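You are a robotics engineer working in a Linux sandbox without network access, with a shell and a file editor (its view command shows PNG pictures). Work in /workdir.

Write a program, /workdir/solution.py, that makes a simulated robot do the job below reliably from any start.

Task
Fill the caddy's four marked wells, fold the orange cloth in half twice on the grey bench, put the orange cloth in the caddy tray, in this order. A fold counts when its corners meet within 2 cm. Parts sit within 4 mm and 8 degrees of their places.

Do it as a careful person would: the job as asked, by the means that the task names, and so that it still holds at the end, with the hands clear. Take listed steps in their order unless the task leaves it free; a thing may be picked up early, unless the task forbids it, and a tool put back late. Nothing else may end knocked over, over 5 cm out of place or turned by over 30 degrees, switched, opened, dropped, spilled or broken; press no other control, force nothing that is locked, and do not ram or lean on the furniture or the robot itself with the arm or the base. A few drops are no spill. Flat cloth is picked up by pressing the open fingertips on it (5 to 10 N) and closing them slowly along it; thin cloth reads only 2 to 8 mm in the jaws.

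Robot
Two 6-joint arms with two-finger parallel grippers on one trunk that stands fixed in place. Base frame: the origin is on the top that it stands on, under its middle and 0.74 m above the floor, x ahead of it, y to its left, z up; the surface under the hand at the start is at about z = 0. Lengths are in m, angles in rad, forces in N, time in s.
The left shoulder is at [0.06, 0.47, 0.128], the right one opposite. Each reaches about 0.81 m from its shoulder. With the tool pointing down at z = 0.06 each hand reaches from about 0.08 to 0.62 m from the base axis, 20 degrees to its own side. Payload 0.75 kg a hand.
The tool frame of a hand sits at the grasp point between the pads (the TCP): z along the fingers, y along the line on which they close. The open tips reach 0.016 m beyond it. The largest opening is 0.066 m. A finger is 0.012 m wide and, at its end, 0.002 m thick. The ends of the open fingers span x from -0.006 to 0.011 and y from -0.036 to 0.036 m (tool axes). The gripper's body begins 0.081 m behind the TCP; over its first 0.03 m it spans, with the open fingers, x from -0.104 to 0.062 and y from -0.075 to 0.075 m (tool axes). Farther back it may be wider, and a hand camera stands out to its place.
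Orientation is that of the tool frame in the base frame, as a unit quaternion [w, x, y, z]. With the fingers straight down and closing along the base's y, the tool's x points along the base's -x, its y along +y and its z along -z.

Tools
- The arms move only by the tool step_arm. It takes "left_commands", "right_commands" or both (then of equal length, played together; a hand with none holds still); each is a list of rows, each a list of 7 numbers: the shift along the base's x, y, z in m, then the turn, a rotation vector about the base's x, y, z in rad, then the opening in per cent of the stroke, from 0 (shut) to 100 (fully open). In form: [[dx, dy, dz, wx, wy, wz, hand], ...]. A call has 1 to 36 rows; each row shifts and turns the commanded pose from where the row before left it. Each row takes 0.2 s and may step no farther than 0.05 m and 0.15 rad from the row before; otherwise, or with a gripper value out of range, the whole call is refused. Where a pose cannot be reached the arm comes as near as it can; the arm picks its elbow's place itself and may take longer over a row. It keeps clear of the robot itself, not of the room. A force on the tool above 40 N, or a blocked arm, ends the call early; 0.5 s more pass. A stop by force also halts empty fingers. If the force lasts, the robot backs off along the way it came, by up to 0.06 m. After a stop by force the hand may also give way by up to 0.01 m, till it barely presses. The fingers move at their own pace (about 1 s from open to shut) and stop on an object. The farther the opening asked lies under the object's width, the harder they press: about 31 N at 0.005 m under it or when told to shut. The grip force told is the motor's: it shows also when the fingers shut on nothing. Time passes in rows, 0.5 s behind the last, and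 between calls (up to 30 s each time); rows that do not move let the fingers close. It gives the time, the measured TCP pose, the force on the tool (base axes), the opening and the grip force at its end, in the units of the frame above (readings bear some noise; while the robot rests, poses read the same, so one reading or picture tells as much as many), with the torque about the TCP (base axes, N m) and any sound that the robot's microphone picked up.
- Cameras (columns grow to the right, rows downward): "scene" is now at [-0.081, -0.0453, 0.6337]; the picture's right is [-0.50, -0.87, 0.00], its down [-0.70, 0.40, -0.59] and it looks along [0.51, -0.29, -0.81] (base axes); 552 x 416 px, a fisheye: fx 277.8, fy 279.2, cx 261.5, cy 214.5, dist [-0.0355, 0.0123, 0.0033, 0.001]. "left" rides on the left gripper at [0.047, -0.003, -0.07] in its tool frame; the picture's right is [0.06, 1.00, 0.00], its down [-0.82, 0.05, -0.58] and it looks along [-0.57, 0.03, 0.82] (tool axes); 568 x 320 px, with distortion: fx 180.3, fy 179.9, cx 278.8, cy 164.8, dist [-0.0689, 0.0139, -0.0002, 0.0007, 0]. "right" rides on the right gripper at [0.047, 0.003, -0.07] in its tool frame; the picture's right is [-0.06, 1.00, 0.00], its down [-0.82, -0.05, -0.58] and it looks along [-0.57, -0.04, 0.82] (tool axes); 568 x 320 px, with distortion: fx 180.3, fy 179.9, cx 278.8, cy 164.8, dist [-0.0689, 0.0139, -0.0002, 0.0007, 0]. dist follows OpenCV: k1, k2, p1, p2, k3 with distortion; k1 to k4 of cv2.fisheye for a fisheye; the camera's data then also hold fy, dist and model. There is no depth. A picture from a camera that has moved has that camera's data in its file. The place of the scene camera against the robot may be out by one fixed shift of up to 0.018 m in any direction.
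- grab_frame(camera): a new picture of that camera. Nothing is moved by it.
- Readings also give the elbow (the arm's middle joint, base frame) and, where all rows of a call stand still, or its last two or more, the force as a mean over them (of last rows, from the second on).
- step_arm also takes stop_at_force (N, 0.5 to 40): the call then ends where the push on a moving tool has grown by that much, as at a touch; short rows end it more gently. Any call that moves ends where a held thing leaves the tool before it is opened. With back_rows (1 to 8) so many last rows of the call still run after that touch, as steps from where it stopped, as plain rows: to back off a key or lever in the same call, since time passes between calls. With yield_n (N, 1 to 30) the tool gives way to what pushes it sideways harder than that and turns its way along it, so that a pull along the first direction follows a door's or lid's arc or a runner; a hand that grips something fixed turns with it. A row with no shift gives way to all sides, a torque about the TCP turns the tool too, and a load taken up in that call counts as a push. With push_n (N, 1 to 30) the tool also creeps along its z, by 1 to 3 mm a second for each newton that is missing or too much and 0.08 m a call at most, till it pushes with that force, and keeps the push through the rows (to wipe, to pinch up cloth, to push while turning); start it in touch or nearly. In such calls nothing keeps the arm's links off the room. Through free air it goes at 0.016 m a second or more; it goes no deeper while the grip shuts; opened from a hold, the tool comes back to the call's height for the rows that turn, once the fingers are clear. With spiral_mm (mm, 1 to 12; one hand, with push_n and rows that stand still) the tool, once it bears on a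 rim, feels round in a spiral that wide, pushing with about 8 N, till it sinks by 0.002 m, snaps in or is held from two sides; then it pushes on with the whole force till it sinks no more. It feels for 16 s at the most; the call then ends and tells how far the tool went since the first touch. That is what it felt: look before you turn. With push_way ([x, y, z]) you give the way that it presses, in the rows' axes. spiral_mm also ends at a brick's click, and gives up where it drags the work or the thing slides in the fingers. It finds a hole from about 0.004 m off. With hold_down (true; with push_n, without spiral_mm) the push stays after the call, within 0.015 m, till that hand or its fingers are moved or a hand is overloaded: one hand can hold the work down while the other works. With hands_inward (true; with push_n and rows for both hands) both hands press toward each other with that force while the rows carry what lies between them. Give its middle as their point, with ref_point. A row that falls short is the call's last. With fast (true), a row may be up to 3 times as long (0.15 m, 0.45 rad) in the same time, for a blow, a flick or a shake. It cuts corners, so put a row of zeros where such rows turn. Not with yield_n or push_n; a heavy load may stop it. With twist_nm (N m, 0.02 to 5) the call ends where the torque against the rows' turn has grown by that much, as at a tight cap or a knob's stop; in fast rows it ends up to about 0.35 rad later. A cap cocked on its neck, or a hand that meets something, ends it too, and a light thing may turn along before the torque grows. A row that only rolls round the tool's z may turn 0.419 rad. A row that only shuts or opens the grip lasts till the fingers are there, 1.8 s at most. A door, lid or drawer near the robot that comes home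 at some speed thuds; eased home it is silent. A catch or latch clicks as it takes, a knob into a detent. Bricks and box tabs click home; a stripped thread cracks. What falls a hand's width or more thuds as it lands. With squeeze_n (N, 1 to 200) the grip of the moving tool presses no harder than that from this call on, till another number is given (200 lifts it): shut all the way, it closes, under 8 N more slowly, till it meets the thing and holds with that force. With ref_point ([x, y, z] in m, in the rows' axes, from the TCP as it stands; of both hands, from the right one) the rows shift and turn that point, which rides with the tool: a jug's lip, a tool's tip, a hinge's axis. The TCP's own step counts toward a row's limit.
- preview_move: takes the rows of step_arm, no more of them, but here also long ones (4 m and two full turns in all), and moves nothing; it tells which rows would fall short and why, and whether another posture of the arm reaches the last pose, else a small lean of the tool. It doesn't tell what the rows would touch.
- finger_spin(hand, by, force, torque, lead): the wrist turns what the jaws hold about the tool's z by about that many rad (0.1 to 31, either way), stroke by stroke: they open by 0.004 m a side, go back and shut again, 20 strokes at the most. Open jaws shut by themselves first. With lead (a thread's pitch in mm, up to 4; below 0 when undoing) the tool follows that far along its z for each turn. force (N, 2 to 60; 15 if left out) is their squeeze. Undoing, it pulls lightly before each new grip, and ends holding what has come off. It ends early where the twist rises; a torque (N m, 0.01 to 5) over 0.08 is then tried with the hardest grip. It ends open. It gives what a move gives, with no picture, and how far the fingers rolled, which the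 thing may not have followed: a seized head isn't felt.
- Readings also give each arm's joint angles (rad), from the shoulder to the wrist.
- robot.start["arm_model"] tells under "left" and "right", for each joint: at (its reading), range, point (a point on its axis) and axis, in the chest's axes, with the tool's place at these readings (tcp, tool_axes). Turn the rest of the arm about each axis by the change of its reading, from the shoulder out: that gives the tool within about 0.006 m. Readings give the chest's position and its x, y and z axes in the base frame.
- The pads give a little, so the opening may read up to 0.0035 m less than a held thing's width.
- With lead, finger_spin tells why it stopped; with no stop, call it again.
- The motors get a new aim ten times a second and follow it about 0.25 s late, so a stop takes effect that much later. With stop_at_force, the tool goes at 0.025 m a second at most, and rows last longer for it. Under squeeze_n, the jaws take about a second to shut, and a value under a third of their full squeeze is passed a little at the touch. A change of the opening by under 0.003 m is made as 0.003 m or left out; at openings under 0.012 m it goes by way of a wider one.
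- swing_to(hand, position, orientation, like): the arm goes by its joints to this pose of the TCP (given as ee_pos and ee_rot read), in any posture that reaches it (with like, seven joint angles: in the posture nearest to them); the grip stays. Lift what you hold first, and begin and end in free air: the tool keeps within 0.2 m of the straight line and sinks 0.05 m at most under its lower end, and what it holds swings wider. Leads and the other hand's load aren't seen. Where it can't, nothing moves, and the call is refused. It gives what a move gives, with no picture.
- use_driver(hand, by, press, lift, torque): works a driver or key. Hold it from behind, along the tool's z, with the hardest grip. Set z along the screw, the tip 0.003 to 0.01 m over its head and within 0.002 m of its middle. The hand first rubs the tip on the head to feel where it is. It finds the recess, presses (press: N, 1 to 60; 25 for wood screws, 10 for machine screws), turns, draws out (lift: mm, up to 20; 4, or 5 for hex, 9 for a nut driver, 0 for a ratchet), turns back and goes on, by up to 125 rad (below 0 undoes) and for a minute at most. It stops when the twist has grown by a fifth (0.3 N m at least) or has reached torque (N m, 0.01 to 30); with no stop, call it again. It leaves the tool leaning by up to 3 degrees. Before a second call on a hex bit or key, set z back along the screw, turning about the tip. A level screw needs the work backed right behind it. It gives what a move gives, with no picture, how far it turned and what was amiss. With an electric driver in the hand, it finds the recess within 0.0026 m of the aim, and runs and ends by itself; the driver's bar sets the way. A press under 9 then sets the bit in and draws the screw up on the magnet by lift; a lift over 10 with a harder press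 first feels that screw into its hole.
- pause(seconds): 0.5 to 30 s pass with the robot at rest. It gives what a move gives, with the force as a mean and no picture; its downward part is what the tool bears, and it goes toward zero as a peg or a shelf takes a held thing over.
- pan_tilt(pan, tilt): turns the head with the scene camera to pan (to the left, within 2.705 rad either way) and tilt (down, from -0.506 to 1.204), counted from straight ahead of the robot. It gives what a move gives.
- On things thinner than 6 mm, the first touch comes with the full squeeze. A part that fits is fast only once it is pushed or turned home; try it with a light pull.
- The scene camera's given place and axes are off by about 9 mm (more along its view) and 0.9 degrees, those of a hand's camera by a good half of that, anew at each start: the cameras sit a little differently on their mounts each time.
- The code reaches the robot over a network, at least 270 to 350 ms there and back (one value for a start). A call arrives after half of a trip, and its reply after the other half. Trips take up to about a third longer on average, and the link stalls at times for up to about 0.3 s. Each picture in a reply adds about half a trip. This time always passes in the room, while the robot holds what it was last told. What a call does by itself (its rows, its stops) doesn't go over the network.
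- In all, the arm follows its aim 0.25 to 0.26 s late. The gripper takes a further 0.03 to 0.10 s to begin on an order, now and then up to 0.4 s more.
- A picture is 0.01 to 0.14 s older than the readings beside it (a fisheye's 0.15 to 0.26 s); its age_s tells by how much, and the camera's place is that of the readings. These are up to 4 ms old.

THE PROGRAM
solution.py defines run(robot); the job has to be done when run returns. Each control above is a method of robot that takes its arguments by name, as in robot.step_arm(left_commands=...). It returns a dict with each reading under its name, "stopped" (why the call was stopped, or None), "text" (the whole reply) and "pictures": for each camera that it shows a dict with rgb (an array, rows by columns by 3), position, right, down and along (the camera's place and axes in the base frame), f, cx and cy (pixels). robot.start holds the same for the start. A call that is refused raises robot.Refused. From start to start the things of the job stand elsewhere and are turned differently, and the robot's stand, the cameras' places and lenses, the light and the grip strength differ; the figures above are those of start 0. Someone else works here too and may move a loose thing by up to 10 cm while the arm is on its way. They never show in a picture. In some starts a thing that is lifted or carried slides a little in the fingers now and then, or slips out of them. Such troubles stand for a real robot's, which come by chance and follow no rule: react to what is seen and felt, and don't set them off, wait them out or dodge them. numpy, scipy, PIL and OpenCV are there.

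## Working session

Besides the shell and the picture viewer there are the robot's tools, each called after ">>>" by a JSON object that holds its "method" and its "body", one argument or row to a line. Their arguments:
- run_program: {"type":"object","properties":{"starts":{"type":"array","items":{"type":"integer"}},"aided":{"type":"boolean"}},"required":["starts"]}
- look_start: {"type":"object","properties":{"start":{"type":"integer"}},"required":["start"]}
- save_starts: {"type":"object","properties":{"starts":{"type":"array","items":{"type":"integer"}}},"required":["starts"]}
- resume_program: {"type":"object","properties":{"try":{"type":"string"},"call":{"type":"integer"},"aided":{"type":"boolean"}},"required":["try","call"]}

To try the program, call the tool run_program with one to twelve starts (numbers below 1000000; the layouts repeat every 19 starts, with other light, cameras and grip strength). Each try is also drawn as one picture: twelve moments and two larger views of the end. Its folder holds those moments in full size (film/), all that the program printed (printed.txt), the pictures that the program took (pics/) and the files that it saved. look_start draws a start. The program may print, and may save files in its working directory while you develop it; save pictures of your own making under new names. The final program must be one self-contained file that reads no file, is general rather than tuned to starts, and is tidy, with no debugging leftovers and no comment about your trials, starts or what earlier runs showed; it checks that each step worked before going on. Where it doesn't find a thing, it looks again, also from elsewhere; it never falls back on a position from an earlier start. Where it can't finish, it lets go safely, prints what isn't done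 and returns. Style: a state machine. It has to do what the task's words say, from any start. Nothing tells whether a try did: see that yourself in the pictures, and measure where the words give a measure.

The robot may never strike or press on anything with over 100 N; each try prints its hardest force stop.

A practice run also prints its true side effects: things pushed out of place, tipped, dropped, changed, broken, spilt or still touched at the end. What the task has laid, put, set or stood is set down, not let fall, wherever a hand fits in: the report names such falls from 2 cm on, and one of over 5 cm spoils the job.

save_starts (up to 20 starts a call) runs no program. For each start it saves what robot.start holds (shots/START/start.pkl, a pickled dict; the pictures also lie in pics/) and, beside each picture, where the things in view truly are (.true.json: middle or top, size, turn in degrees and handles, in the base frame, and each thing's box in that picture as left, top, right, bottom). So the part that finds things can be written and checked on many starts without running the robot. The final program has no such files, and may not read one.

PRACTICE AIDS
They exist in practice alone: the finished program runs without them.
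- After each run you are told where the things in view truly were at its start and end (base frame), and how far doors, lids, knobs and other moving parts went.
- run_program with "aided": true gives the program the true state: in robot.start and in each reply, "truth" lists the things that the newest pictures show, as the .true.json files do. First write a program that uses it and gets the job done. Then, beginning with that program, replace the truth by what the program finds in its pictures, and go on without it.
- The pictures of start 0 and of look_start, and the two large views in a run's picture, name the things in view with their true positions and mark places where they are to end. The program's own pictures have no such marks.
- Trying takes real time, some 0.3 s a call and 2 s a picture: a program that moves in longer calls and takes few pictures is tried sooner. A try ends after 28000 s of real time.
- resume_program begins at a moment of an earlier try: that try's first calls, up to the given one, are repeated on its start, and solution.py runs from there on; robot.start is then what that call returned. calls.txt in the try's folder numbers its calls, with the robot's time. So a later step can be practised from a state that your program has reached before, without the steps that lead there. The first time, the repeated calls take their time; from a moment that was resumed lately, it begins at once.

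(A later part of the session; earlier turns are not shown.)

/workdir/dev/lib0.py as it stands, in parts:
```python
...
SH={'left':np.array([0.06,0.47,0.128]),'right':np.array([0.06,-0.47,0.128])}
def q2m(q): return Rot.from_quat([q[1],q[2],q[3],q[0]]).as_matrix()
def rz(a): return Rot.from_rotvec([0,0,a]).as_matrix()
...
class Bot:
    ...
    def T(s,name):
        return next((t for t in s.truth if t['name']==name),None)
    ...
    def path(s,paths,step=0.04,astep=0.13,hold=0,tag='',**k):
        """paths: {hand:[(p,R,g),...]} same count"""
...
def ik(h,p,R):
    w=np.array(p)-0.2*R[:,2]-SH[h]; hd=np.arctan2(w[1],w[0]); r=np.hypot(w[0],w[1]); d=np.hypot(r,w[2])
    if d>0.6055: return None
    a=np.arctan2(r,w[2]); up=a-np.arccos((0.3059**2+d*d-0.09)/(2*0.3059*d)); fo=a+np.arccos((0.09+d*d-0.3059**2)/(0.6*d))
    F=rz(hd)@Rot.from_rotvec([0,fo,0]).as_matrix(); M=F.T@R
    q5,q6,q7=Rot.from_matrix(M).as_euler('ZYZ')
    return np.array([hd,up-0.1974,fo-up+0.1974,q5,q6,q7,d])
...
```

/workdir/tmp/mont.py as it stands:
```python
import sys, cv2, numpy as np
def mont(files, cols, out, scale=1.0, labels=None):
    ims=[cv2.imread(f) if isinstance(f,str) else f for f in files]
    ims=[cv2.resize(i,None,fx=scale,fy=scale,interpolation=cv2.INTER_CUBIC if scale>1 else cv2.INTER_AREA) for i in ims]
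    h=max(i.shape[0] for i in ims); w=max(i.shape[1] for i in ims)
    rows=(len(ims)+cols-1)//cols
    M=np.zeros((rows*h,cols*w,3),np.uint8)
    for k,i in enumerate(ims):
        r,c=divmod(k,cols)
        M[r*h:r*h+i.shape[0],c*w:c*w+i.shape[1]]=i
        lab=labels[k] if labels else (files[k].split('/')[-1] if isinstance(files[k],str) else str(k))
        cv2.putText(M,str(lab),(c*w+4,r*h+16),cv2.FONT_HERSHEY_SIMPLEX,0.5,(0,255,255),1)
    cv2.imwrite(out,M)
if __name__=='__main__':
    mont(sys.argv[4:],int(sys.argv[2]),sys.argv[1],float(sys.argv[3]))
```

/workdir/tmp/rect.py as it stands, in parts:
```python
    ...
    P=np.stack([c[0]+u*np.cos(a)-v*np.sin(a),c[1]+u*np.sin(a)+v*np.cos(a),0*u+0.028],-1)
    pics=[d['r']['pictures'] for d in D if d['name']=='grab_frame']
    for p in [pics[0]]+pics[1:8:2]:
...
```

View /workdir/tmp/a.png

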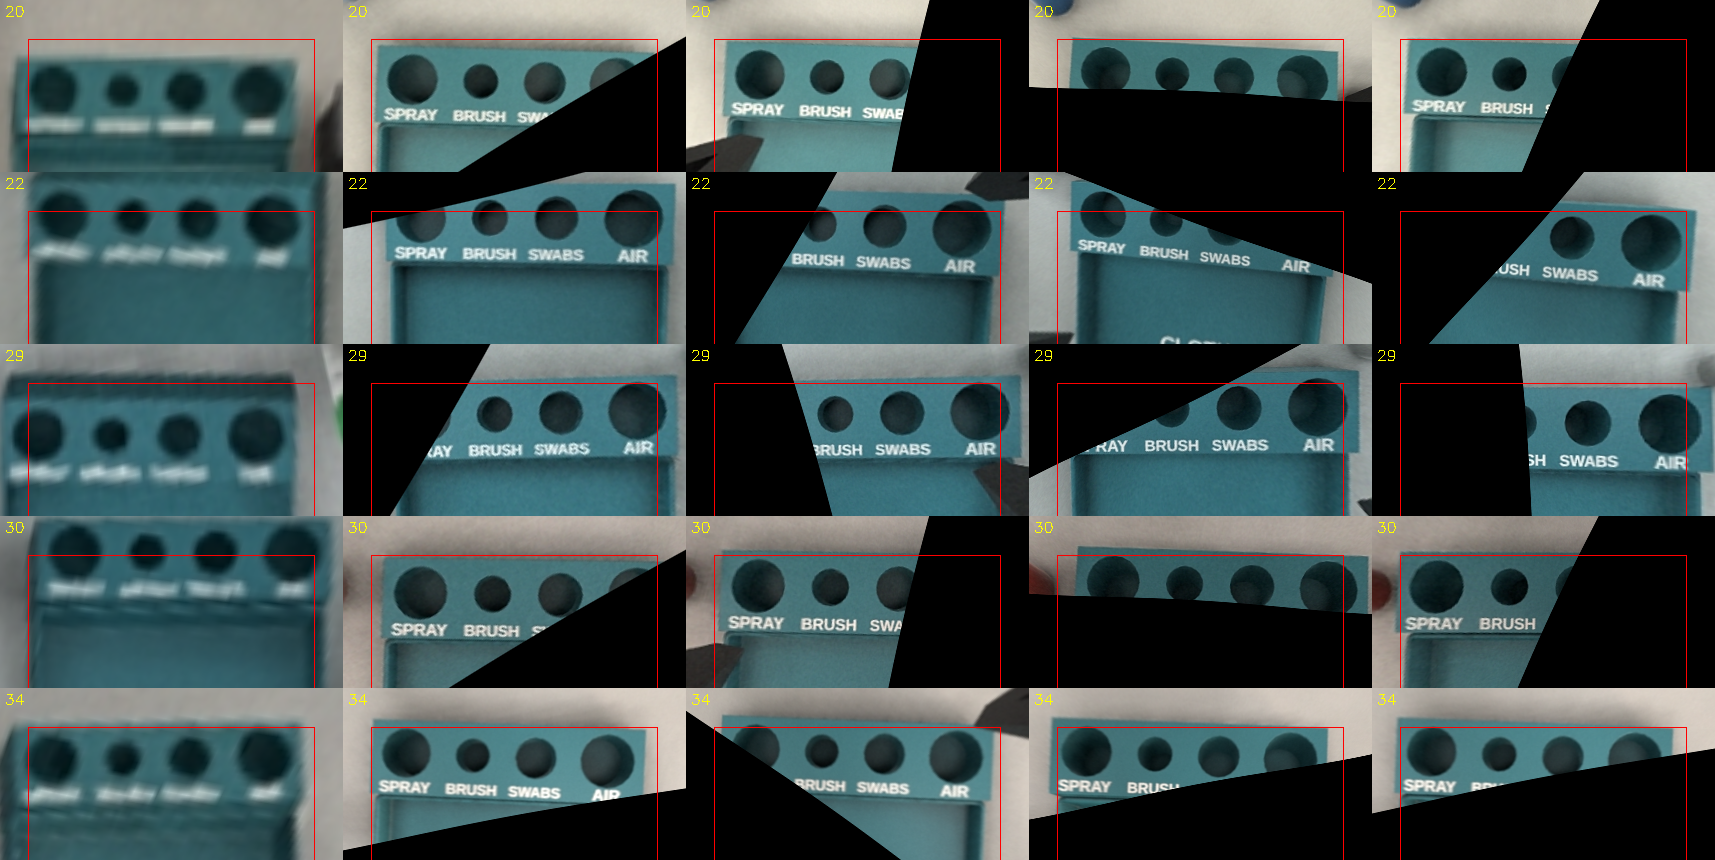

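```bash
cd /workdir; cat > tmp/arm.py <<'EOF'
import sys,glob; sys.path.insert(0,'/workdir/tmp'); sys.path.insert(0,'/workdir/dev')
from lib0 import *
np.set_printoptions(precision=1,suppress=True,linewidth=200)
def jac(h,q):
    hd,s,e,a,b,c=q
    Ry=lambda t:Rot.from_rotvec([0,t,0]).as_matrix()
    R1=rz(hd); el=SH[h]+R1@Ry(s+0.1974)@[0,0,0.3059]; F=R1@Ry(s+e); w=el+F@[0,0,0.3]; R=F@rz(a)@Ry(b)@rz(c); p=w+0.2*R[:,2]
    ax=[np.array([0,0,1.]),R1[:,1],R1[:,1],F[:,2],(F@rz(a))[:,1],R[:,2]]; o=[SH[h],SH[h],el,w,w,w]
    return p,R,np.array([np.r_[np.cross(x,p-y),x] for x,y in zip(ax,o)]).T
if __name__=='__main__':
  for run in sorted(glob.glob('runs/008_*'))[:2]:
    D=pickle.load(open(run+'/data.pkl','rb'))
    for h in ('right','left'):
        prev=None;k=0
        for d in D:
            if h+'_commands' not in d['k']: continue
            r=d['r']; p,R,g=d['cmd'][h]; qc=ik(h,p,R); qm=ik(h,r[h+'_ee_pos'],q2m(r[h+'_ee_rot']))
            if qc is None or qm is None: continue
            J=jac(h,qm[:6])[2]; tau=J.T@np.r_[r[h+'_wrist_force'],r[h+'_ft_torque']]
            k+=1
            if prev is not None and k<13: print(h[0],'dq',(qc-prev)[:6]*100,'lag',(qc-qm)[:6]*1000,'tau*10',tau*10,'e',(np.array(r[h+'_ee_pos'])-p)*1000)
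            prev=qc
EOF
python3 tmp/arm.py
```

```text
r dq [  50.8  110.2 -114.1   -0.     3.9  -10.5] lag [  6.9  -2.5   3.8 -13.3  -9.7  -5.3] tau*10 [-2.7  8.  15.6 -0.5 11.7  0.4] e [-0.5 -1.4 -0.1]
r dq [  0.   -5.2  32.   -0.  -26.9   0. ] lag [  5.5 -24.    2.7 -11.5  -8.6   1.2] tau*10 [ -0.1  -4.9 -40.6   0.8 -30.5   0.2] e [ -0.7  -1.  -11. ]
r dq [  6.   -4.3   7.    0.   -2.7 -74. ] lag [ 11.8 -29.7  13.  -18.5 -22.1   6.4] tau*10 [ -3.6  -3.2 -39.4  -0.6 -29.4   0. ] e [  0.2  -2.4 -10.4]
r dq [-11.9   0.   -0.   -0.    0.  148.1] lag [  1.  -15.5 -11.8  -9.7   4.4  11.2] tau*10 [ -3.5   6.6 -23.3  -0.6 -20.8   0.1] e [ -2.5   0.1 -10.9]
r dq [ 16.9 -26.   51.6 -43.6 -60.   20.9] lag [ 1.8 -7.7 -9.9 -9.7  3.2  7.2] tau*10 [  0.9   8.9 -27.4  -2.6 -18.    0.7] e [-2.5 -1.4 -7.4]
r dq [-10.9  -4.7   6.6  43.6 -17.5 -94.9] lag [  5.4  -7.8  -8.6 -30.   -6.4  26.3] tau*10 [  2.9   5.4 -20.5  -0.2 -13.   -0.8] e [-3.8 -1.2 -7.4]
r dq [-10.9   4.7  -6.6  43.6  17.5 -94.9] lag [  6.5   8.7 -10.4 -13.6 -19.3  11.6] tau*10 [ 5.1  5.5 31.5 -4.  15.9 -0.2] e [-5.  -2.8  0.2]
r dq [ 10.9  11.7 -33.9 -43.6  31.6  94.9] lag [  6.4  11.7 -18.  -18.2   2.7  17.4] tau*10 [ 2.3  6.9 33.5  1.  20.5 -0.1] e [-3.5 -2.2 -0.3]
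r dq [  0.   -1.5 -11.1  -0.   12.7   0. ] lag [  7.2  -2.7 -18.  -18.6   6.7  15.6] tau*10 [ 0.7 13.3 20.9  0.4  8.9 -0.1] e [-1.9 -1.3 -7.2]
r dq [ 11.4   7.3  -3.3  -0.  -34.    0. ] lag [  7.5  14.2 -20.8 -24.3  -6.6  16.5] tau*10 [ 1.3  1.4 19.9  0.9 15.7  0.5] e [-4.4 -4.3 -1. ]
r dq [  0.    5.6   4.6  -0.  -10.2   0. ] lag [  6.4  14.2 -18.5 -21.8   5.6  16.3] tau*10 [ -3.8 -20.8 -15.7  -0.4  -2.9   0.3] e [-2.4 -2.7  1.4]
l dq [-108.8   81.4  -45.7   -0.   -35.8   87. ] lag [-15.    6.   -5.9  19.9 -28.  -12.3] tau*10 [-0.3  2.4 25.3 -0.5 19.5  0.1] e [-2.9  6.9  0.8]
l dq [ 2.5 -0.9  0.6 -0.   0.4  2.5] lag [ -7.2  -3.8   1.   17.6 -23.2  -9.6] tau*10 [ 2.4  0.8  4.9  0.4  4.7 -0.1] e [-3.2  2.9 -1.1]
l dq [  11.3   -9.5  -16.8    0.    26.3 -188.5] lag [ -0.3 -13.6  -0.2   4.2   1.1  -5.6] tau*10 [-1.6 15.9 10.9 -1.5 -3.8  0.2] e [ 0.7 -1.7 -5.2]
l dq [-0.5 -4.3  8.4  0.  -4.1 -0.5] lag [ -4.3 -15.8  14.4   1.4  -8.5  -3.9] tau*10 [  0.6  -1.6 -30.3  -0.5 -18.4   0.2] e [ 2.9 -1.  -1.5]
l dq [-11.9  23.6 -32.2  -0.    8.6  56.7] lag [-14.3  -1.1   8.1  12.4  -4.2  -5.6] tau*10 [-1.7 11.7 33.3  0.4 18.9  0.1] e [3.3 1.9 2. ]
l dq [-0.9 -0.8  4.4  0.  -3.5 -0.9] lag [-13.4 -11.8  22.1  12.1 -14.5  -8.9] tau*10 [  1.7  -6.  -22.2   1.6 -12.9  -0. ] e [4.  0.4 1.5]
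l dq [-19.9 -55.6  68.9   0.  -13.3 -38.4] lag [ -3.3  -7.6  30.1   5.6 -22.   -4.3] tau*10 [  1.5  -2.7 -24.3   1.3 -13.1   0.1] e [ 1.  -2.5  7. ]
l dq [ 1.  -3.4 -0.3  0.   3.7  1. ] lag [  8.4  -8.6  22.3   4.3 -14.7   7.6] tau*10 [  0.6   2.9 -13.6  -0.3 -13.8  -0.3] e [-1.5 -3.6  4.5]
l dq [ 34.4  32.7 -31.5  -0.   -1.3  91. ] lag [-10.6  -1.3   8.3  17.1 -19.5  -9.9] tau*10 [-2.1  5.5 22.9 -0.1 12.5 -0.4] e [-1.3  1.6  2.1]
l dq [-0.5 -2.8  3.1  0.  -0.3 -0.5] lag [-16.7 -18.2  21.1  20.4 -21.  -18.9] tau*10 [  0.9  -1.6 -27.3   1.  -17.1   0.2] e [ 2.6 -0.   0. ]
l dq [ -27.3   -8.7    3.1    0.     5.6 -163.5] lag [ -1.6 -12.2  10.6  -4.9  -5.   -3.3] tau*10 [ 0.7  8.5 -4.6  1.1 -9.6 -0.3] e [ 2.5 -1.3 -0.7]
r dq [  52.   105.8 -106.7   -0.     1.   -10.5] lag [  6.4  -7.6   8.9 -15.2  -9.   -4.4] tau*10 [-1.  14.4 36.6 -1.3 25.5  0.4] e [ 0.2 -0.  -1.1]
r dq [ -0.   -4.1  30.2  -0.  -26.1  -0. ] lag [  7.1 -27.3  -2.3 -16.9   3.4   5.2] tau*10 [ -3.7  -5.3 -42.4  -0.9 -30.4   0.2] e [  0.1  -0.1 -13.9]
r dq [  6.1  -4.1   6.7   0.   -2.5 -73.9] lag [ 15.6 -26.3  12.5 -20.9 -19.   12.3] tau*10 [ -4.2   3.5 -27.2  -2.1 -23.8   0.2] e [ 1.5 -3.  -8.7]
r dq [-12.1   0.    0.    0.    0.  147.9] lag [ -2.5 -14.7  -6.3  -4.6   1.8   5.5] tau*10 [ -0.5   2.3 -28.1   0.6 -21.5  -0.3] e [-2.2  1.1 -8.8]
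r dq [ 17.2 -25.4  50.2 -44.1 -58.9  21.9] lag [  6.2  -9.6  -6.9 -11.5   3.4  13.8] tau*10 [  6.4  -0.2 -32.8  -1.6 -18.8   0.7] e [-0.9 -2.3 -7.2]
r dq [-11.2  -4.7   6.4  44.1 -17.5 -95.8] lag [  4.9  -8.9  -3.7 -27.5  -3.6  28.6] tau*10 [  1.1   2.1 -31.3  -0.1 -17.   -0.4] e [-2.1 -0.2 -5.8]
r dq [-11.2   4.7  -6.4  44.1  17.5 -95.8] lag [  8.7   3.8  -1.9 -17.8 -25.3  16.1] tau*10 [ 7.7  1.2 15.4 -1.4  9.4 -0.6] e [-3.6 -2.1  0.8]
r dq [ 11.2  11.4 -33.2 -44.1  31.   95.8] lag [  9.8  11.9 -15.1 -15.   -0.9  15. ] tau*10 [-5.   4.4 28.9 -2.6 17.3 -0.3] e [-2.2 -4.1  0.5]
r dq [  0.   -1.7 -10.9  -0.   12.6   0. ] lag [ 11.4  -7.7  -7.1 -17.5  -5.4  14.6] tau*10 [-2.6 14.9 18.5 -2.2  5.8 -0.4] e [-0.4 -3.  -6.4]
r dq [ 53.9 -69.6  85.3  -0.  -45.7   0. ] lag [ 20.3   6.1   1.2 -40.1 -16.9  40.3] tau*10 [ -2.    0.7 -23.9  -0.8 -13.5  -0.1] e [-0.5 -3.   0.8]
r dq [  0.    7.9   7.7  -0.  -15.6   0. ] lag [ 16.8  20.9   3.  -44.1 -22.8  51.4] tau*10 [  2.8 -11.8 -17.   -0.4  -3.3  -1.2] e [-1.3 -3.2  5.9]
l dq [-108.8   81.4  -45.7   -0.   -35.8   87. ] lag [-11.1   4.4   8.2  20.5 -34.5  -8.3] tau*10 [ 0.   8.2 32.7  1.2 17.2 -0.1] e [-2.7  4.   4.3]
l dq [ 2.5 -0.9  0.6 -0.   0.4  2.5] lag [ -6.9  -7.9  18.4  21.6 -37.   -8.7] tau*10 [ 0.9  8.6 11.9  1.2  1.8 -0.1] e [-2.7  0.9  2.4]
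l dq [  11.3   -9.5  -16.8    0.    26.3 -188.5] lag [  1.2 -18.9   4.1  -1.4  -3.6   1.5] tau*10 [-2.  20.1 10.2 -2.3 -6.2  0.2] e [ 1.4 -1.6 -5.9]
l dq [-0.5 -4.3  8.4  0.  -4.1 -0.5] lag [ -4.3 -15.4  14.9  -0.   -8.   -3.9] tau*10 [  1.9  -0.2 -33.    1.5 -21.9   0.1] e [ 3.2 -0.9 -1.2]
l dq [-11.9  23.6 -32.2  -0.    8.6  56.7] lag [ -8.7  -4.8  17.   10.5 -17.4  -3.9] tau*10 [-0.3 11.9 32.6 -0.9 18.9 -0.2] e [1.2 1.2 3. ]
l dq [-0.9 -0.8  4.4  0.  -3.5 -0.9] lag [ -9.5 -13.7  32.5  10.5 -24.1  -9.5] tau*10 [ -1.2  -8.8 -19.5  -1.3  -9.2   0.2] e [ 3.  -0.5  3.8]
l dq [-19.9 -55.6  68.9   0.  -13.3 -38.4] lag [-15.1  -6.6  22.8   5.7 -15.8 -16.1] tau*10 [  0.6  -2.3 -21.4   0.8 -11.3  -0.2] e [ 3.6 -0.7  5.1]
l dq [ 1.  -3.4 -0.3  0.   3.7  1. ] lag [-8.5 -4.  16.6  5.5 -9.4 -6.9] tau*10 [ -1.1   0.6 -22.3  -0.9 -16.7  -0.4] e [ 1.9 -1.2  4. ]
l dq [ 34.4  32.7 -31.5  -0.   -1.3  91. ] lag [-10.9   3.4  12.7  15.8 -22.9 -10.1] tau*10 [-1.2  8.3 32.   0.7 16.3 -0.4] e [-1.2  2.   5.1]
l dq [-0.5 -2.8  3.1  0.  -0.3 -0.5] lag [-16.2 -18.1  28.4  17.5 -24.9 -17.2] tau*10 [  2.6   3.2 -28.8   2.8 -20.7   0.4] e [ 3.4 -0.2  2.2]
l dq [ -27.3   -8.7    3.1    0.     5.6 -163.5] lag [  1.3  -7.4  12.7  -4.9 -12.   -2.3] tau*10 [ -1.1   8.8 -13.1  -1.8 -17.    0.2] e [ 0.9 -0.5  1.5]
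```

```bash
cd /workdir; cat > tmp/col.py <<'EOF'
import sys,glob,json; sys.path.insert(0,'/workdir/tmp'); sys.path.insert(0,'/workdir/dev')
from lib0 import *
def balance(rgb):
    im=rgb.astype(np.float32); px=im[::3,::3].reshape(-1,3)
    mx=px.max(1); ok=(mx>90)&(px.min(1)>0.68*mx)&(mx<250)
    return im/np.median(px[ok],0), np.median(px[ok],0)
pts={'bottle':('small spray bottle',0.012,0.016),'bottle2':('small spray bottle',0.066,0.016),'can':('air duster can',0.012,0.018),'can2':('air duster can',0.075,0.018),'cap':('swab tube',0.08,0),'tube':('swab tube',0.015,0.013),'head':('lens brush',0.088,0.005),'handle':('lens brush',0.03,0.01)}
import colorsys
res={}
for i in range(20):
    d=pickle.load(open(f'shots/{i}/start.pkl','rb'))
    for c in ('scene','left','right'):
        im,w=balance(d['pictures'][c]['rgb'])
        if i<6: print(i,c,w)
        hsv=cv2.cvtColor(cv2.GaussianBlur(im,(0,0),0.8),cv2.COLOR_RGB2HSV)
        for t in json.load(open(f'shots/{i}/pics/000_{c}.true.json'))['things']:
            if 'box' not in t or not any(k in t['name'] for k in ('bottle','can','tube','brush','cloth','teal')): continue
            l,tp,r,b=t['box']; p=hsv[max(tp,0):b,max(l,0):r].reshape(-1,3); p=p[p[:,1]>0.3]
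            if len(p)>20:
                hh=(p[:,0]+30)%360-30
                res.setdefault(t['name'],[]).append([np.median(hh),np.median(p[:,1]),np.median(p[:,2])])
for k,v in res.items(): print(k,len(v),'\n',np.percentile(v,[5,25,50,75,95],axis=0).T.round(2))
EOF
python3 tmp/col.py; python3 - <<'EOF'
import cv2,sys
sys.path.insert(0,'/workdir/tmp')
from mont import mont
D='/workdir/runs/008_start20/pics/'
ims=[cv2.imread(D+f)[0:160,220:330][::-1,::-1] for f in ('030_right.png','037_right.png','045_right.png','052_right.png')]
mont(ims,4,'/workdir/tmp/a.png',4)
EOF
```

```text
0 scene [166. 169. 165.]
0 left [174. 180. 184.]
0 right [183. 184. 180.]
1 scene [172. 172. 170.]
1 left [146. 149. 145.]
1 right [167. 171. 168.]
2 scene [143. 151. 148.]
2 left [135. 140. 137.]
2 right [183. 186. 182.]
3 scene [164. 160. 153.]
3 left [178. 177. 175.]
3 right [187. 192. 191.]
4 scene [142. 146. 154.]
4 left [180. 188. 196.]
4 right [150. 154. 163.]
5 scene [169. 176. 176.]
5 left [176. 185. 186.]
5 right [177. 179. 177.]
teal caddy 59 
 [[188.35 190.45 190.94 191.39 191.88]
 [  0.44   0.47   0.5    0.51   0.53]
 [  0.54   0.59   0.65   0.7    0.75]]
small spray bottle 48 
 [[208.98 210.69 211.25 211.8  213.19]
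 [  0.42   0.45   0.48   0.52   0.58]
 [  0.64   0.81   0.87   0.96   1.06]]
lens brush 34 
 [[22.95 23.78 24.29 25.46 27.08]
 [ 0.33  0.34  0.35  0.37  0.4 ]
 [ 0.37  0.43  0.46  0.49  0.63]]
swab tube 47 
 [[131.32 133.85 135.13 135.85 136.53]
 [  0.44   0.52   0.55   0.57   0.59]
 [  0.64   0.74   0.77   0.81   0.88]]
air duster can 37 
 [[3.42 4.15 4.5  4.68 5.71]
 [0.45 0.52 0.54 0.58 0.65]
 [0.73 0.8  0.84 0.89 0.97]]
orange cloth 60 
 [[25.94 26.75 27.06 27.46 27.99]
 [ 0.66  0.68  0.69  0.71  0.73]
 [ 0.94  1.01  1.07  1.1   1.17]]
```

View /workdir/tmp/a.png

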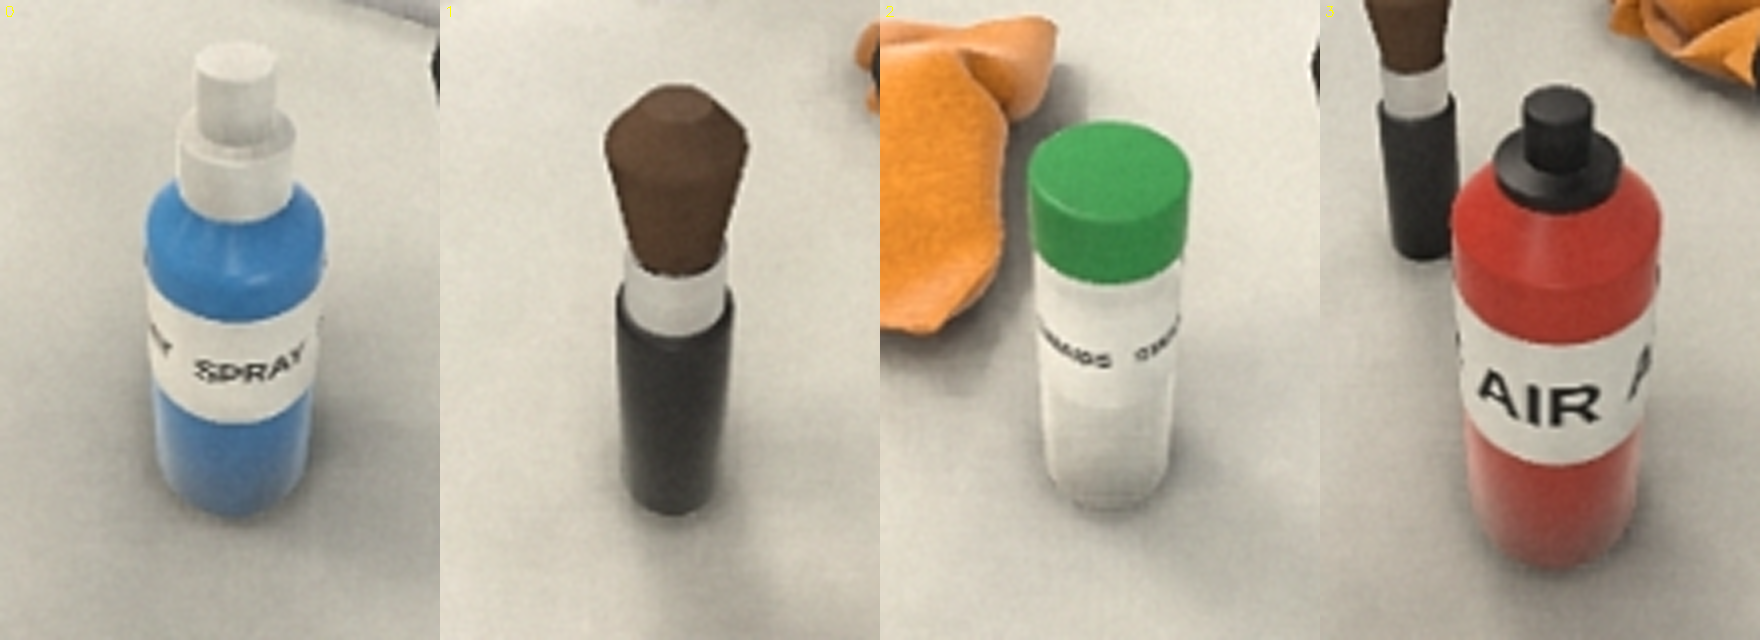

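```bash
cd /workdir; cat > dev/p1_base.py <<'EOF'
"""Fill the caddy's wells, fold the cloth twice and lay it in the caddy's tray."""
from collections import namedtuple

import cv2
import numpy as np
from scipy.optimize import least_squares
from scipy.spatial.transform import Rotation

# ---------------------------------------------------------------- geometry

UP = np.array([0.0, 0.0, 1.0])
HANDS = ("left", "right")
SHOULDER = {"left": np.array([0.06, 0.47, 0.128]), "right": np.array([0.06, -0.47, 0.128])}
UPPER_ARM, FOREARM, WRIST_TO_TCP, ELBOW_OFFSET = 0.3059, 0.3, 0.2, 0.1974
STROKE = 0.066
TIP = np.array([0.0025, 0.0, 0.016])        # middle of the fingertips, tool axes


def unit(v):
    return v / (np.linalg.norm(v, axis=-1, keepdims=True) + 1e-12)


def wrap(angle):
    return (angle + np.pi) % (2 * np.pi) - np.pi


def level(v, z=0.0):
    """The same place on the bench, at height z."""
    return np.array([v[0], v[1], z])


def way(angle):
    return np.array([np.cos(angle), np.sin(angle), 0.0])


def bearing(v):
    return np.arctan2(v[1], v[0])


def turn(rotvec):
    return Rotation.from_rotvec(rotvec).as_matrix()


def turn_between(start, end):
    return Rotation.from_matrix(end @ start.T).as_rotvec()


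def tool_axes(yaw, lean=0.0, toward=None):
    """Fingers down, the camera facing along yaw, then the fingers leant toward a bearing."""
    toward = yaw if toward is None else toward
    return turn(lean * way(toward - np.pi / 2)) @ turn(yaw * UP) @ np.diag([-1.0, 1.0, -1.0])


def outward(hand, point):
    return bearing(point - SHOULDER[hand])


def reachable(hand, point, axes, span=0.585):
    """Whether the arm holds this pose elbow-up, clear of its joint limits and of a straight wrist."""
    wrist = point - WRIST_TO_TCP * axes[:, 2] - SHOULDER[hand]
    reach = np.linalg.norm(wrist)
    if not 0.17 < reach < span:
        return False
    slope = np.arctan2(np.hypot(wrist[0], wrist[1]), wrist[2])
    fore = slope + np.arccos((FOREARM ** 2 + reach ** 2 - UPPER_ARM ** 2) / (2 * FOREARM * reach))
    m = (turn(bearing(wrist) * UP) @ turn([0, fore, 0])).T @ axes
    roll, pitch, spin = np.arctan2(m[1, 2], m[0, 2]), np.arccos(m[2, 2]), np.arctan2(m[2, 1], -m[2, 0])
    return abs(bearing(wrist)) < 2.2 and abs(roll) < 1.5 and 0.25 < pitch < 2.1 and abs(spin) < 2.85


# ---------------------------------------------------------------- pictures

# hue range in degrees, least saturation, range of brightness (the bench has 1)
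COLOURS = {
    "teal": (178, 201, 0.25, 0.0, 1.2),
    "blue": (203, 222, 0.30, 0.3, 1.6),
    "green": (115, 155, 0.30, 0.25, 1.4),
    "red": (-10, 13, 0.35, 0.3, 1.5),
    "brown": (12, 40, 0.22, 0.15, 0.66),
    "orange": (16, 38, 0.30, 0.15, 2.0),
}


class View:
    """One picture with its camera model; the colours are balanced so that the bench is white."""

    def __init__(self, shot):
        self.origin = np.array(shot["position"], float)
        self.axes = np.array([shot["right"], shot["down"], shot["along"]], float)
        self.focal = np.array([shot["f"], shot["fy"]])
        self.centre = np.array([shot["cx"], shot["cy"]])
        self.dist = np.array(shot["dist"], float)
        self.fisheye = shot["model"] == "fisheye"
        rgb = np.asarray(shot["rgb"], np.float32)
        self.height, self.width = rgb.shape[:2]
        some = rgb[::3, ::3].reshape(-1, 3)
        top = some.max(1)
        grey = some[(top > 90) & (top < 250) & (some.min(1) > 0.68 * top)]
        self.rgb = rgb / (np.median(grey, 0) if len(grey) > 50 else np.float32(170))
        self.hue, self.sat, self.val = cv2.split(
            cv2.cvtColor(cv2.GaussianBlur(self.rgb, (0, 0), 0.8), cv2.COLOR_RGB2HSV))

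    def mask(self, colour):
        if colour == "grey":
            return (self.sat < 0.16) & (self.val > 0.55)
        if colour == "black":
            return (self.sat < 0.25) & (self.val < 0.45)
        low, high, sat, dark, bright = COLOURS[colour]
        return ((self.hue - low) % 360 < high - low) & (self.sat > sat) & (self.val > dark) & (self.val < bright)

    def project(self, points):
        local = (np.asarray(points) - self.origin) @ self.axes.T
        xy = local[..., :2] / np.maximum(local[..., 2:], 1e-3)
        r2 = (xy ** 2).sum(-1, keepdims=True)
        k = self.dist
        if self.fisheye:
            r = np.sqrt(r2) + 1e-9
            t = np.arctan(r)
            xy = xy * t * np.polyval([*k[::-1], 1.0], t * t) / r
        else:
            r2 = np.minimum(r2, 6.0)
            skew = 2 * xy * (xy @ k[[3, 2]])[..., None] + r2 * k[[3, 2]]
            xy = xy * (1 + r2 * (k[0] + r2 * (k[1] + r2 * k[4]))) + skew
        return xy * self.focal + self.centre

    def rays(self, pixels):
        pixels = np.asarray(pixels, float).reshape(-1, 1, 2)
        matrix = np.diag([*self.focal, 1.0])
        matrix[:2, 2] = self.centre
        undo = cv2.fisheye.undistortPoints if self.fisheye else cv2.undistortPoints
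        xy = undo(pixels, matrix, self.dist).reshape(-1, 2)
        return unit(np.c_[xy, np.ones(len(xy))] @ self.axes)

    def on_plane(self, pixels, z=0.0):
        rays = self.rays(pixels)
        return self.origin + rays * ((z - self.origin[2]) / np.minimum(rays[:, 2:], -0.05))

    def inside(self, pixels, margin=2):
        return ((pixels >= margin) & (pixels < np.array([self.width, self.height]) - 1 - margin)).all(-1)

    def sample(self, image, pixels):
        """Values of an image at a two-dimensional array of pixel positions; 0 beyond the picture."""
        pixels = np.asarray(pixels, np.float32)
        return cv2.remap(image.astype(np.float32), pixels[..., 0], pixels[..., 1], cv2.INTER_LINEAR)

    def holds(self, mask, pixels):
        return self.sample(mask, pixels[None])[0] > 0.5

    def snap(self, signal, pixels, normals, reach):
        """Moves each pixel along its normal to where the signal falls most steeply; also gives that fall."""
        steps = np.arange(-reach - 1.0, reach + 1.25, 0.5)
        along = normals[:, ::-1] * [1, -1]
        lines = pixels[:, None] + steps[:, None] * normals[:, None]
        profile = sum(self.sample(signal, lines + side * along[:, None]) for side in (-1, 0, 1)) / 3
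        fall = profile[:, :-3] - profile[:, 3:]
        fall = np.linalg.norm(fall, axis=-1) if fall.ndim == 3 else fall
        middle = steps[:-3] + 0.75
        best = (fall * (1 - 0.4 * (middle / reach) ** 2))[:, 1:-1].argmax(1) + 1
        before, peak, after = (fall[np.arange(len(best)), best + i] for i in (-1, 0, 1))
        shift = np.clip(0.5 * (after - before) / np.maximum(2 * peak - before - after, 1e-6), -1, 1)
        return pixels + (middle[best] + 0.5 * shift)[:, None] * normals, peak

    def normals(self, points, tangents, away):
        """Picture normals of edges through points, on the side to which away points."""
        pixels = self.project(points)
        normals = unit(self.project(points + 1e-3 * tangents) - pixels)[:, ::-1] * [1, -1]
        side = ((self.project(points + 1e-3 * away) - pixels) * normals).sum(1, keepdims=True)
        return pixels, normals * np.where(side < 0, -1, 1)


class Plan:
    """A square grid over a level plane, onto which pictures are laid out as seen from above."""

    def __init__(self, middle, half, cell, z=0.0):
        self.cell, self.size = cell, 2 * int(half / cell) + 1
        self.corner = np.array(middle[:2]) - cell * (self.size // 2)
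        grid = np.stack(np.meshgrid(*[np.arange(self.size)] * 2), -1)
        self.points = np.dstack([self.place(grid), np.full(grid.shape[:2], z)])

    def place(self, cells):
        return self.corner + np.asarray(cells) * self.cell

    def cells(self, points):
        return (np.asarray(points)[..., :2] - self.corner) / self.cell

    def lay(self, view, image):
        return view.sample(image, view.project(self.points))

    def fill(self, polygon):
        image = np.zeros((self.size, self.size), np.uint8)
        return cv2.fillPoly(image, [np.int32(np.round(16 * self.cells(polygon)))], 1, shift=4)


def hull(points):
    return cv2.convexHull(np.float32(points)[:, :2].copy())[:, 0].astype(float)


def ring(count, start=0.0, end=2 * np.pi):
    angles = start + (np.arange(count) + 0.5) * (end - start) / count
    return np.c_[np.cos(angles), np.sin(angles), np.zeros(count)]


EOF
cat > tmp/cadcal.py <<'EOF'
import sys,glob,pickle; sys.path.insert(0,'/workdir/tmp'); sys.path.insert(0,'/workdir/dev')
from p1_base import *
from mont import mont
np.set_printoptions(precision=4,suppress=True,linewidth=200)
# model: well x(4), y, r(4), top z fixed, tray wall height, tray halfwidth, tray front y
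M0=np.array([-0.0755,-0.0275,0.0185,0.0715,0.0975,0.018,0.0125,0.015,0.020,0.02,0.1,-0.1225,0.0])
def edges(M,eye):
    P=[];T=[];A=[];K=[]
    for i in range(4):
        c=ring(28); P.append([M[i],M[4],0.028]+M[5+i]*c); T.append(np.cross(UP,c)); A.append(-c); K+= [0]*28
    def side(a,b,n,h,cnt):
        a=np.array(a,float);b=np.array(b,float);n=np.array(n,float)
        z=0 if (eye-level(a))@n>0 else h
        s=np.linspace(0.06,0.94,cnt)[:,None]
        P.append(np.c_[a+(b-a)*s,np.full(cnt,z)]); T.append(np.tile(level(unit(b-a)),(cnt,1))); A.append(np.tile(n,(cnt,1))); K.extend([1 if z else 2]*cnt)
    side([-.1,.1225],[.1,.1225],[0,1,0],0.028,30)
    for s in (-1,1):
        side([s*.1,.068],[s*.1,.1225],[s,0,0],0.028,10)
        side([s*M[10],-.12],[s*M[10],.05],[s,0,0],M[9],14)
    side([-.1,M[11]],[.1,M[11]],[0,-1,0],M[9],14)
    return np.vstack(P),np.vstack(T),np.vstack(A),np.array(K)
def coarse(v,o,yaw):
    plan=Plan(o,0.22,0.002,0.028)
    teal=v.mask('teal'); top=np.percentile(v.val[teal],70)
    obs=plan.lay(v,teal.astype(np.float32)-v.mask('grey')); dark=plan.lay(v,teal&(v.val<0.6*top))
    small=Plan(o,0.18,0.002,0.028); best=(-1e9,)
    for y in yaw+np.radians([-6,-3,0,3,6]):
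        R=turn(y*UP); box=np.array([[a*.1,b*.1225,z] for a in(-1,1) for b in(-1,1) for z in(0,0.028)])@R.T+o
        t=small.fill(hull(v.on_plane(v.project(box),0.028) if 0 else v.origin+(box-v.origin)*((0.028-v.origin[2])/(box[:,2:]-v.origin[2])))).astype(np.float32)
        w=sum(small.fill(([M0[i],M0[4],0]+M0[5+i]*ring(20))@R.T+o) for i in range(4)).astype(np.float32)
        s=cv2.matchTemplate(obs,t,cv2.TM_CCORR)+2*cv2.matchTemplate(dark,w,cv2.TM_CCORR)
        _,m,_,l=cv2.minMaxLoc(s)
        if m>best[0]: best=(m,o+level((np.array(l)-20)*0.002),R)
    return best[1:]
def match(v,o,R,M,reach):
    eye=R.T@(v.origin-o); P,T,A,K=edges(M,eye)
    px,n=v.normals(P@R.T+o,T@R.T,A@R.T)
    teal=v.mask('teal')
    a,fa=v.snap(v.rgb[...,1],px,n,reach); b,fb=v.snap(-v.rgb[...,0],px,n,reach)
    hit=np.where(K[:,None]==0,a,b); f=np.where(K==0,fa,fb)
    ok=v.inside(px,3)&v.holds(teal,hit-2.5*n)&np.where(K==0,(f>0.05)&v.holds(teal,hit+2.5*n),(f>0.1)&v.holds(v.mask('grey'),hit+4*n))&(K<2)
    return ok,hit,n,eye,K
def fit(v,o,R,M,reaches):
    for reach in reaches:
        ok,hit,n,eye,K=match(v,o,R,M,reach); P=edges(M,eye)[0]
        c=P[ok].mean(0)
        def pose(x): R2=turn(x[3:])@R; return o+x[:3]+R@c-R2@c,R2
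        def res(x):
            o2,R2=pose(x); return np.r_[((v.project(P[ok]@R2.T+o2)-hit[ok])*n[ok]).sum(1),x[:3]/0.01,x[3:]/0.05]
        s=least_squares(res,np.zeros(6),loss='cauchy',f_scale=max(0.4,reach/5),x_scale=[.01]*3+[.1]*3); o,R=pose(s.x)
    return o,R,ok,hit,n,eye,s.fun[:-6]
S=[]
for run in sorted(glob.glob('runs/008_*')):
    D=pickle.load(open(run+'/data.pkl','rb'))
    T={t['name']:t for t in D[2]['r']['truth']}
    c=level(T['teal caddy']['centre']); a=np.radians(T['teal caddy']['yaw'])
    for d in [d for d in D if d['name']=='grab_frame'][1:9]:
        v=View(d['r']['pictures']['right'])
        if v.mask('teal').sum()<3000: continue
        o,R=coarse(v,c,a); S.append(dict(v=v,o=o,R=R,c=c,a=a,run=run,tcp=d['cmd']['right']))
M=M0.copy()
for it in range(4):
    for s in S: s['o'],s['R'],s['ok'],s['hit'],s['n'],s['eye'],s['res']=fit(s['v'],s['o'],s['R'],M,(8,4,2) if it<2 else (2,))
    # Schur: linearise
    H=np.zeros((12,12));g=np.zeros(12)
    for s in S:
        def f(x):
            m=M.copy(); m[:12]+=x[6:]; P=edges(m,s['eye'])[0][s['ok']]
            return ((s['v'].project(P@(turn(x[3:6])@s['R']).T+s['o']+x[:3])-s['hit'][s['ok']])*s['n'][s['ok']]).sum(1)
        r=f(np.zeros(18)); J=np.array([(f(e*1e-5)-r)/1e-5 for e in np.eye(18)]).T; w=1/(1+(r/0.5)**2)
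        A=J.T@(J*w[:,None])+np.eye(18)*1e-3; bb=J.T@(r*w)
        X=np.linalg.solve(A[:6,:6],A[:6,6:]); H+=A[6:,6:]-A[6:,:6]@X; g+=bb[6:]-X.T@bb[:6]
    M[:12]-=np.linalg.solve(H+np.eye(12)*100,g); print(M*1000,np.median(np.abs(np.concatenate([s['res'] for s in S]))))
ims=[]
for s in S:
    v=s['v']; Rt=turn(s['a']*UP); E=Rt@s['R'].T   # read->true
    tcp=s['tcp'][0]; e=E@(tcp-s['o'])+s['c']-tcp
    print(s['run'][-2:],s['ok'].sum(),'rot err deg',np.degrees(Rotation.from_matrix(E).as_rotvec()).round(1),'tool',np.degrees(s['tcp'][1].T@Rotation.from_matrix(E).as_rotvec()).round(1),'tcp err',(e*1000).round(1), np.median(abs(s['res'])).round(2))
EOF
python3 tmp/cadcal.py
```

```text
[ -74.3686  -25.4922   20.6589   72.895    98.2466   17.8879   12.4457   14.9607   19.4757   20.9502   99.9815 -123.7175    0.    ] 0.23845590212716394
[ -74.2025  -25.2363   20.9095   73.0533   98.3493   17.8913   12.4389   14.9578   19.4296   20.9183  100.0455 -123.8222    0.    ] 0.10778334897816574
[ -74.185   -25.2121   20.9343   73.0702   98.3712   17.8876   12.4351   14.957    19.4242   20.9237  100.0432 -123.7858    0.    ] 0.09744630781661914
[ -74.184   -25.2141   20.931    73.07     98.3762   17.8876   12.4356   14.958    19.426    20.9063  100.0627 -123.8193    0.    ] 0.10312296368099595
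20 124 rot err deg [-0.8 -2.6  1.5] tool [ 2.2 -1.7 -1.5] tcp err [-3.4  4.3  8.5] 0.1
20 133 rot err deg [-0.7 -2.5  1.9] tool [ 2.  -1.6 -1.9] tcp err [-2.3  3.8  8.1] 0.09
20 123 rot err deg [ 0.  -1.7  2. ] tool [ 1.7 -0.3 -2. ] tcp err [-1.8  2.5  7.3] 0.09
20 144 rot err deg [-1.3 -2.   2.1] tool [ 1.  -2.2 -2.1] tcp err [-0.7  4.6  7.8] 0.1
20 126 rot err deg [-1.2 -2.7  2.3] tool [-0.  -2.7 -2.6] tcp err [-7.5  6.8  9.1] 0.12
20 109 rot err deg [-0.9 -2.7  1.9] tool [ 1.1 -1.7 -2.8] tcp err [-6.8  2.4  8.6] 0.08
20 108 rot err deg [-0.7 -2.3  1.7] tool [ 1.3 -0.2 -2.7] tcp err [-4.9 -1.4  6.9] 0.07
20 102 rot err deg [-0.9 -2.7  1.8] tool [ 1.8 -1.7 -2.3] tcp err [-4.8  3.   8.9] 0.07
22 153 rot err deg [-2.5 -4.5  0.7] tool [ 4.6 -2.2 -0.7] tcp err [7.  6.6 0. ] 0.12
22 155 rot err deg [-2.6 -4.3  2.1] tool [ 4.6 -2.  -2.1] tcp err [ 7.1  7.2 -0.4] 0.12
22 124 rot err deg [-2.6 -3.9  2.1] tool [ 4.3  2.  -2.1] tcp err [ 4.3 11.7 -0.7] 0.11
22 136 rot err deg [-3.1 -4.7  2.1] tool [ 2.2 -5.1 -2.1] tcp err [6.8 1.  0.6] 0.13
22 97 rot err deg [-1.5 -4.5  4.2] tool [-0.6 -4.5 -4.5] tcp err [ 3.6 11.   9.6] 0.09
22 97 rot err deg [-1.8 -3.9  3.7] tool [ 1.5 -2.1 -5. ] tcp err [ 2.6 10.8  5.6] 0.11
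22 94 rot err deg [-2.8 -2.9  3. ] tool [ 1.8  1.7 -4.4] tcp err [ 0.2  8.8 -0.6] 0.08
22 90 rot err deg [-2.3 -4.2  2.4] tool [ 3.6 -2.1 -3.4] tcp err [6.2 7.5 3.1] 0.1
29 146 rot err deg [-2.9  0.  -1.3] tool [1.8 2.3 1.3] tcp err [ 1.5 -3.4 -3.2] 0.09
29 140 rot err deg [-2.9  0.1 -1. ] tool [1.7 2.3 1. ] tcp err [ 1.9 -3.7 -3.1] 0.09
29 128 rot err deg [-2.9 -0.2 -1. ] tool [-0.2  2.9  1. ] tcp err [ 1.2 -4.6 -3.6] 0.1
29 171 rot err deg [-2.7  0.  -1. ] tool [2.7 0.3 1. ] tcp err [ 2.6 -4.3 -3.2] 0.09
29 113 rot err deg [-1.7 -0.5 -1.3] tool [2.2 0.1 0.3] tcp err [ 6.  -3.6 -3.2] 0.11
29 93 rot err deg [-2.   0.9 -0.4] tool [0.6 2.1 0.1] tcp err [ 1.6 -2.  -6.1] 0.09
29 107 rot err deg [-2.3  1.8  0.6] tool [-1.7  2.4  0.3] tcp err [-2.1 -1.6 -5.5] 0.11
29 115 rot err deg [-2.4  0.4 -0.9] tool [1.4 2.1 0.6] tcp err [ 1.9 -3.6 -4.9] 0.08
30 125 rot err deg [ 0.2 -2.9  0.9] tool [ 1.8 -2.2 -0.9] tcp err [-7.6 10.4 -5.1] 0.13
30 137 rot err deg [ 0.3 -2.7  1.1] tool [ 1.6 -2.2 -1.1] tcp err [-7.5  9.  -5.2] 0.11
30 115 rot err deg [ 1.  -2.5  1.3] tool [ 2.5 -1.1 -1.3] tcp err [-7.6  4.8 -5.6] 0.09
30 147 rot err deg [ 0.2 -2.5  1.3] tool [-0.3 -2.5 -1.3] tcp err [-3.8 11.  -4.9] 0.1
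30 125 rot err deg [ 0.5 -2.4  2.2] tool [-1.2 -2.4 -1.8] tcp err [-8.3 13.4 -2.2] 0.11
30 99 rot err deg [ 0.3 -3.1  1. ] tool [ 1.1 -2.5 -1.8] tcp err [-8.3  9.  -1. ] 0.1
30 99 rot err deg [-0.2 -3.2  0. ] tool [ 2.8 -0.6 -1.6] tcp err [-6.9  3.5 -3.6] 0.08
30 95 rot err deg [ 0.1 -2.9  1. ] tool [ 1.6 -2.2 -1.4] tcp err [-7.2  9.8 -2.9] 0.1
34 155 rot err deg [ 0.7 -0.1  2.4] tool [-0.6 -0.4 -2.4] tcp err [-3.6 -6.3  8. ] 0.19
34 114 rot err deg [0.6 0.5 2.5] tool [-0.6 -0.5 -2.5] tcp err [ 2.1 -6.4  8.1] 0.15
34 132 rot err deg [0.5 1.4 2.4] tool [-0.   1.4 -2.4] tcp err [-3.4 -2.1  7.2] 0.19
34 130 rot err deg [-0.6 -0.2  1.9] tool [-0.4 -0.3 -1.9] tcp err [-9.5 -4.   3.9] 0.1
34 144 rot err deg [-0.2 -1.2  1.9] tool [-0.2 -0.9 -2. ] tcp err [-6.7 -8.7  4.4] 0.1
34 111 rot err deg [ 0.1 -1.4  1.8] tool [ 0.2 -0.7 -2.2] tcp err [ -1.2 -10.2   5.7] 0.1
34 133 rot err deg [ 0.3 -0.9  2.3] tool [-0.4 -0.9 -2.3] tcp err [-6.2 -7.8  6.6] 0.17
34 72 rot err deg [ 0.3 -1.5  2.2] tool [-0.4 -1.2 -2.3] tcp err [ -4.9 -11.4   4. ] 0.08
```

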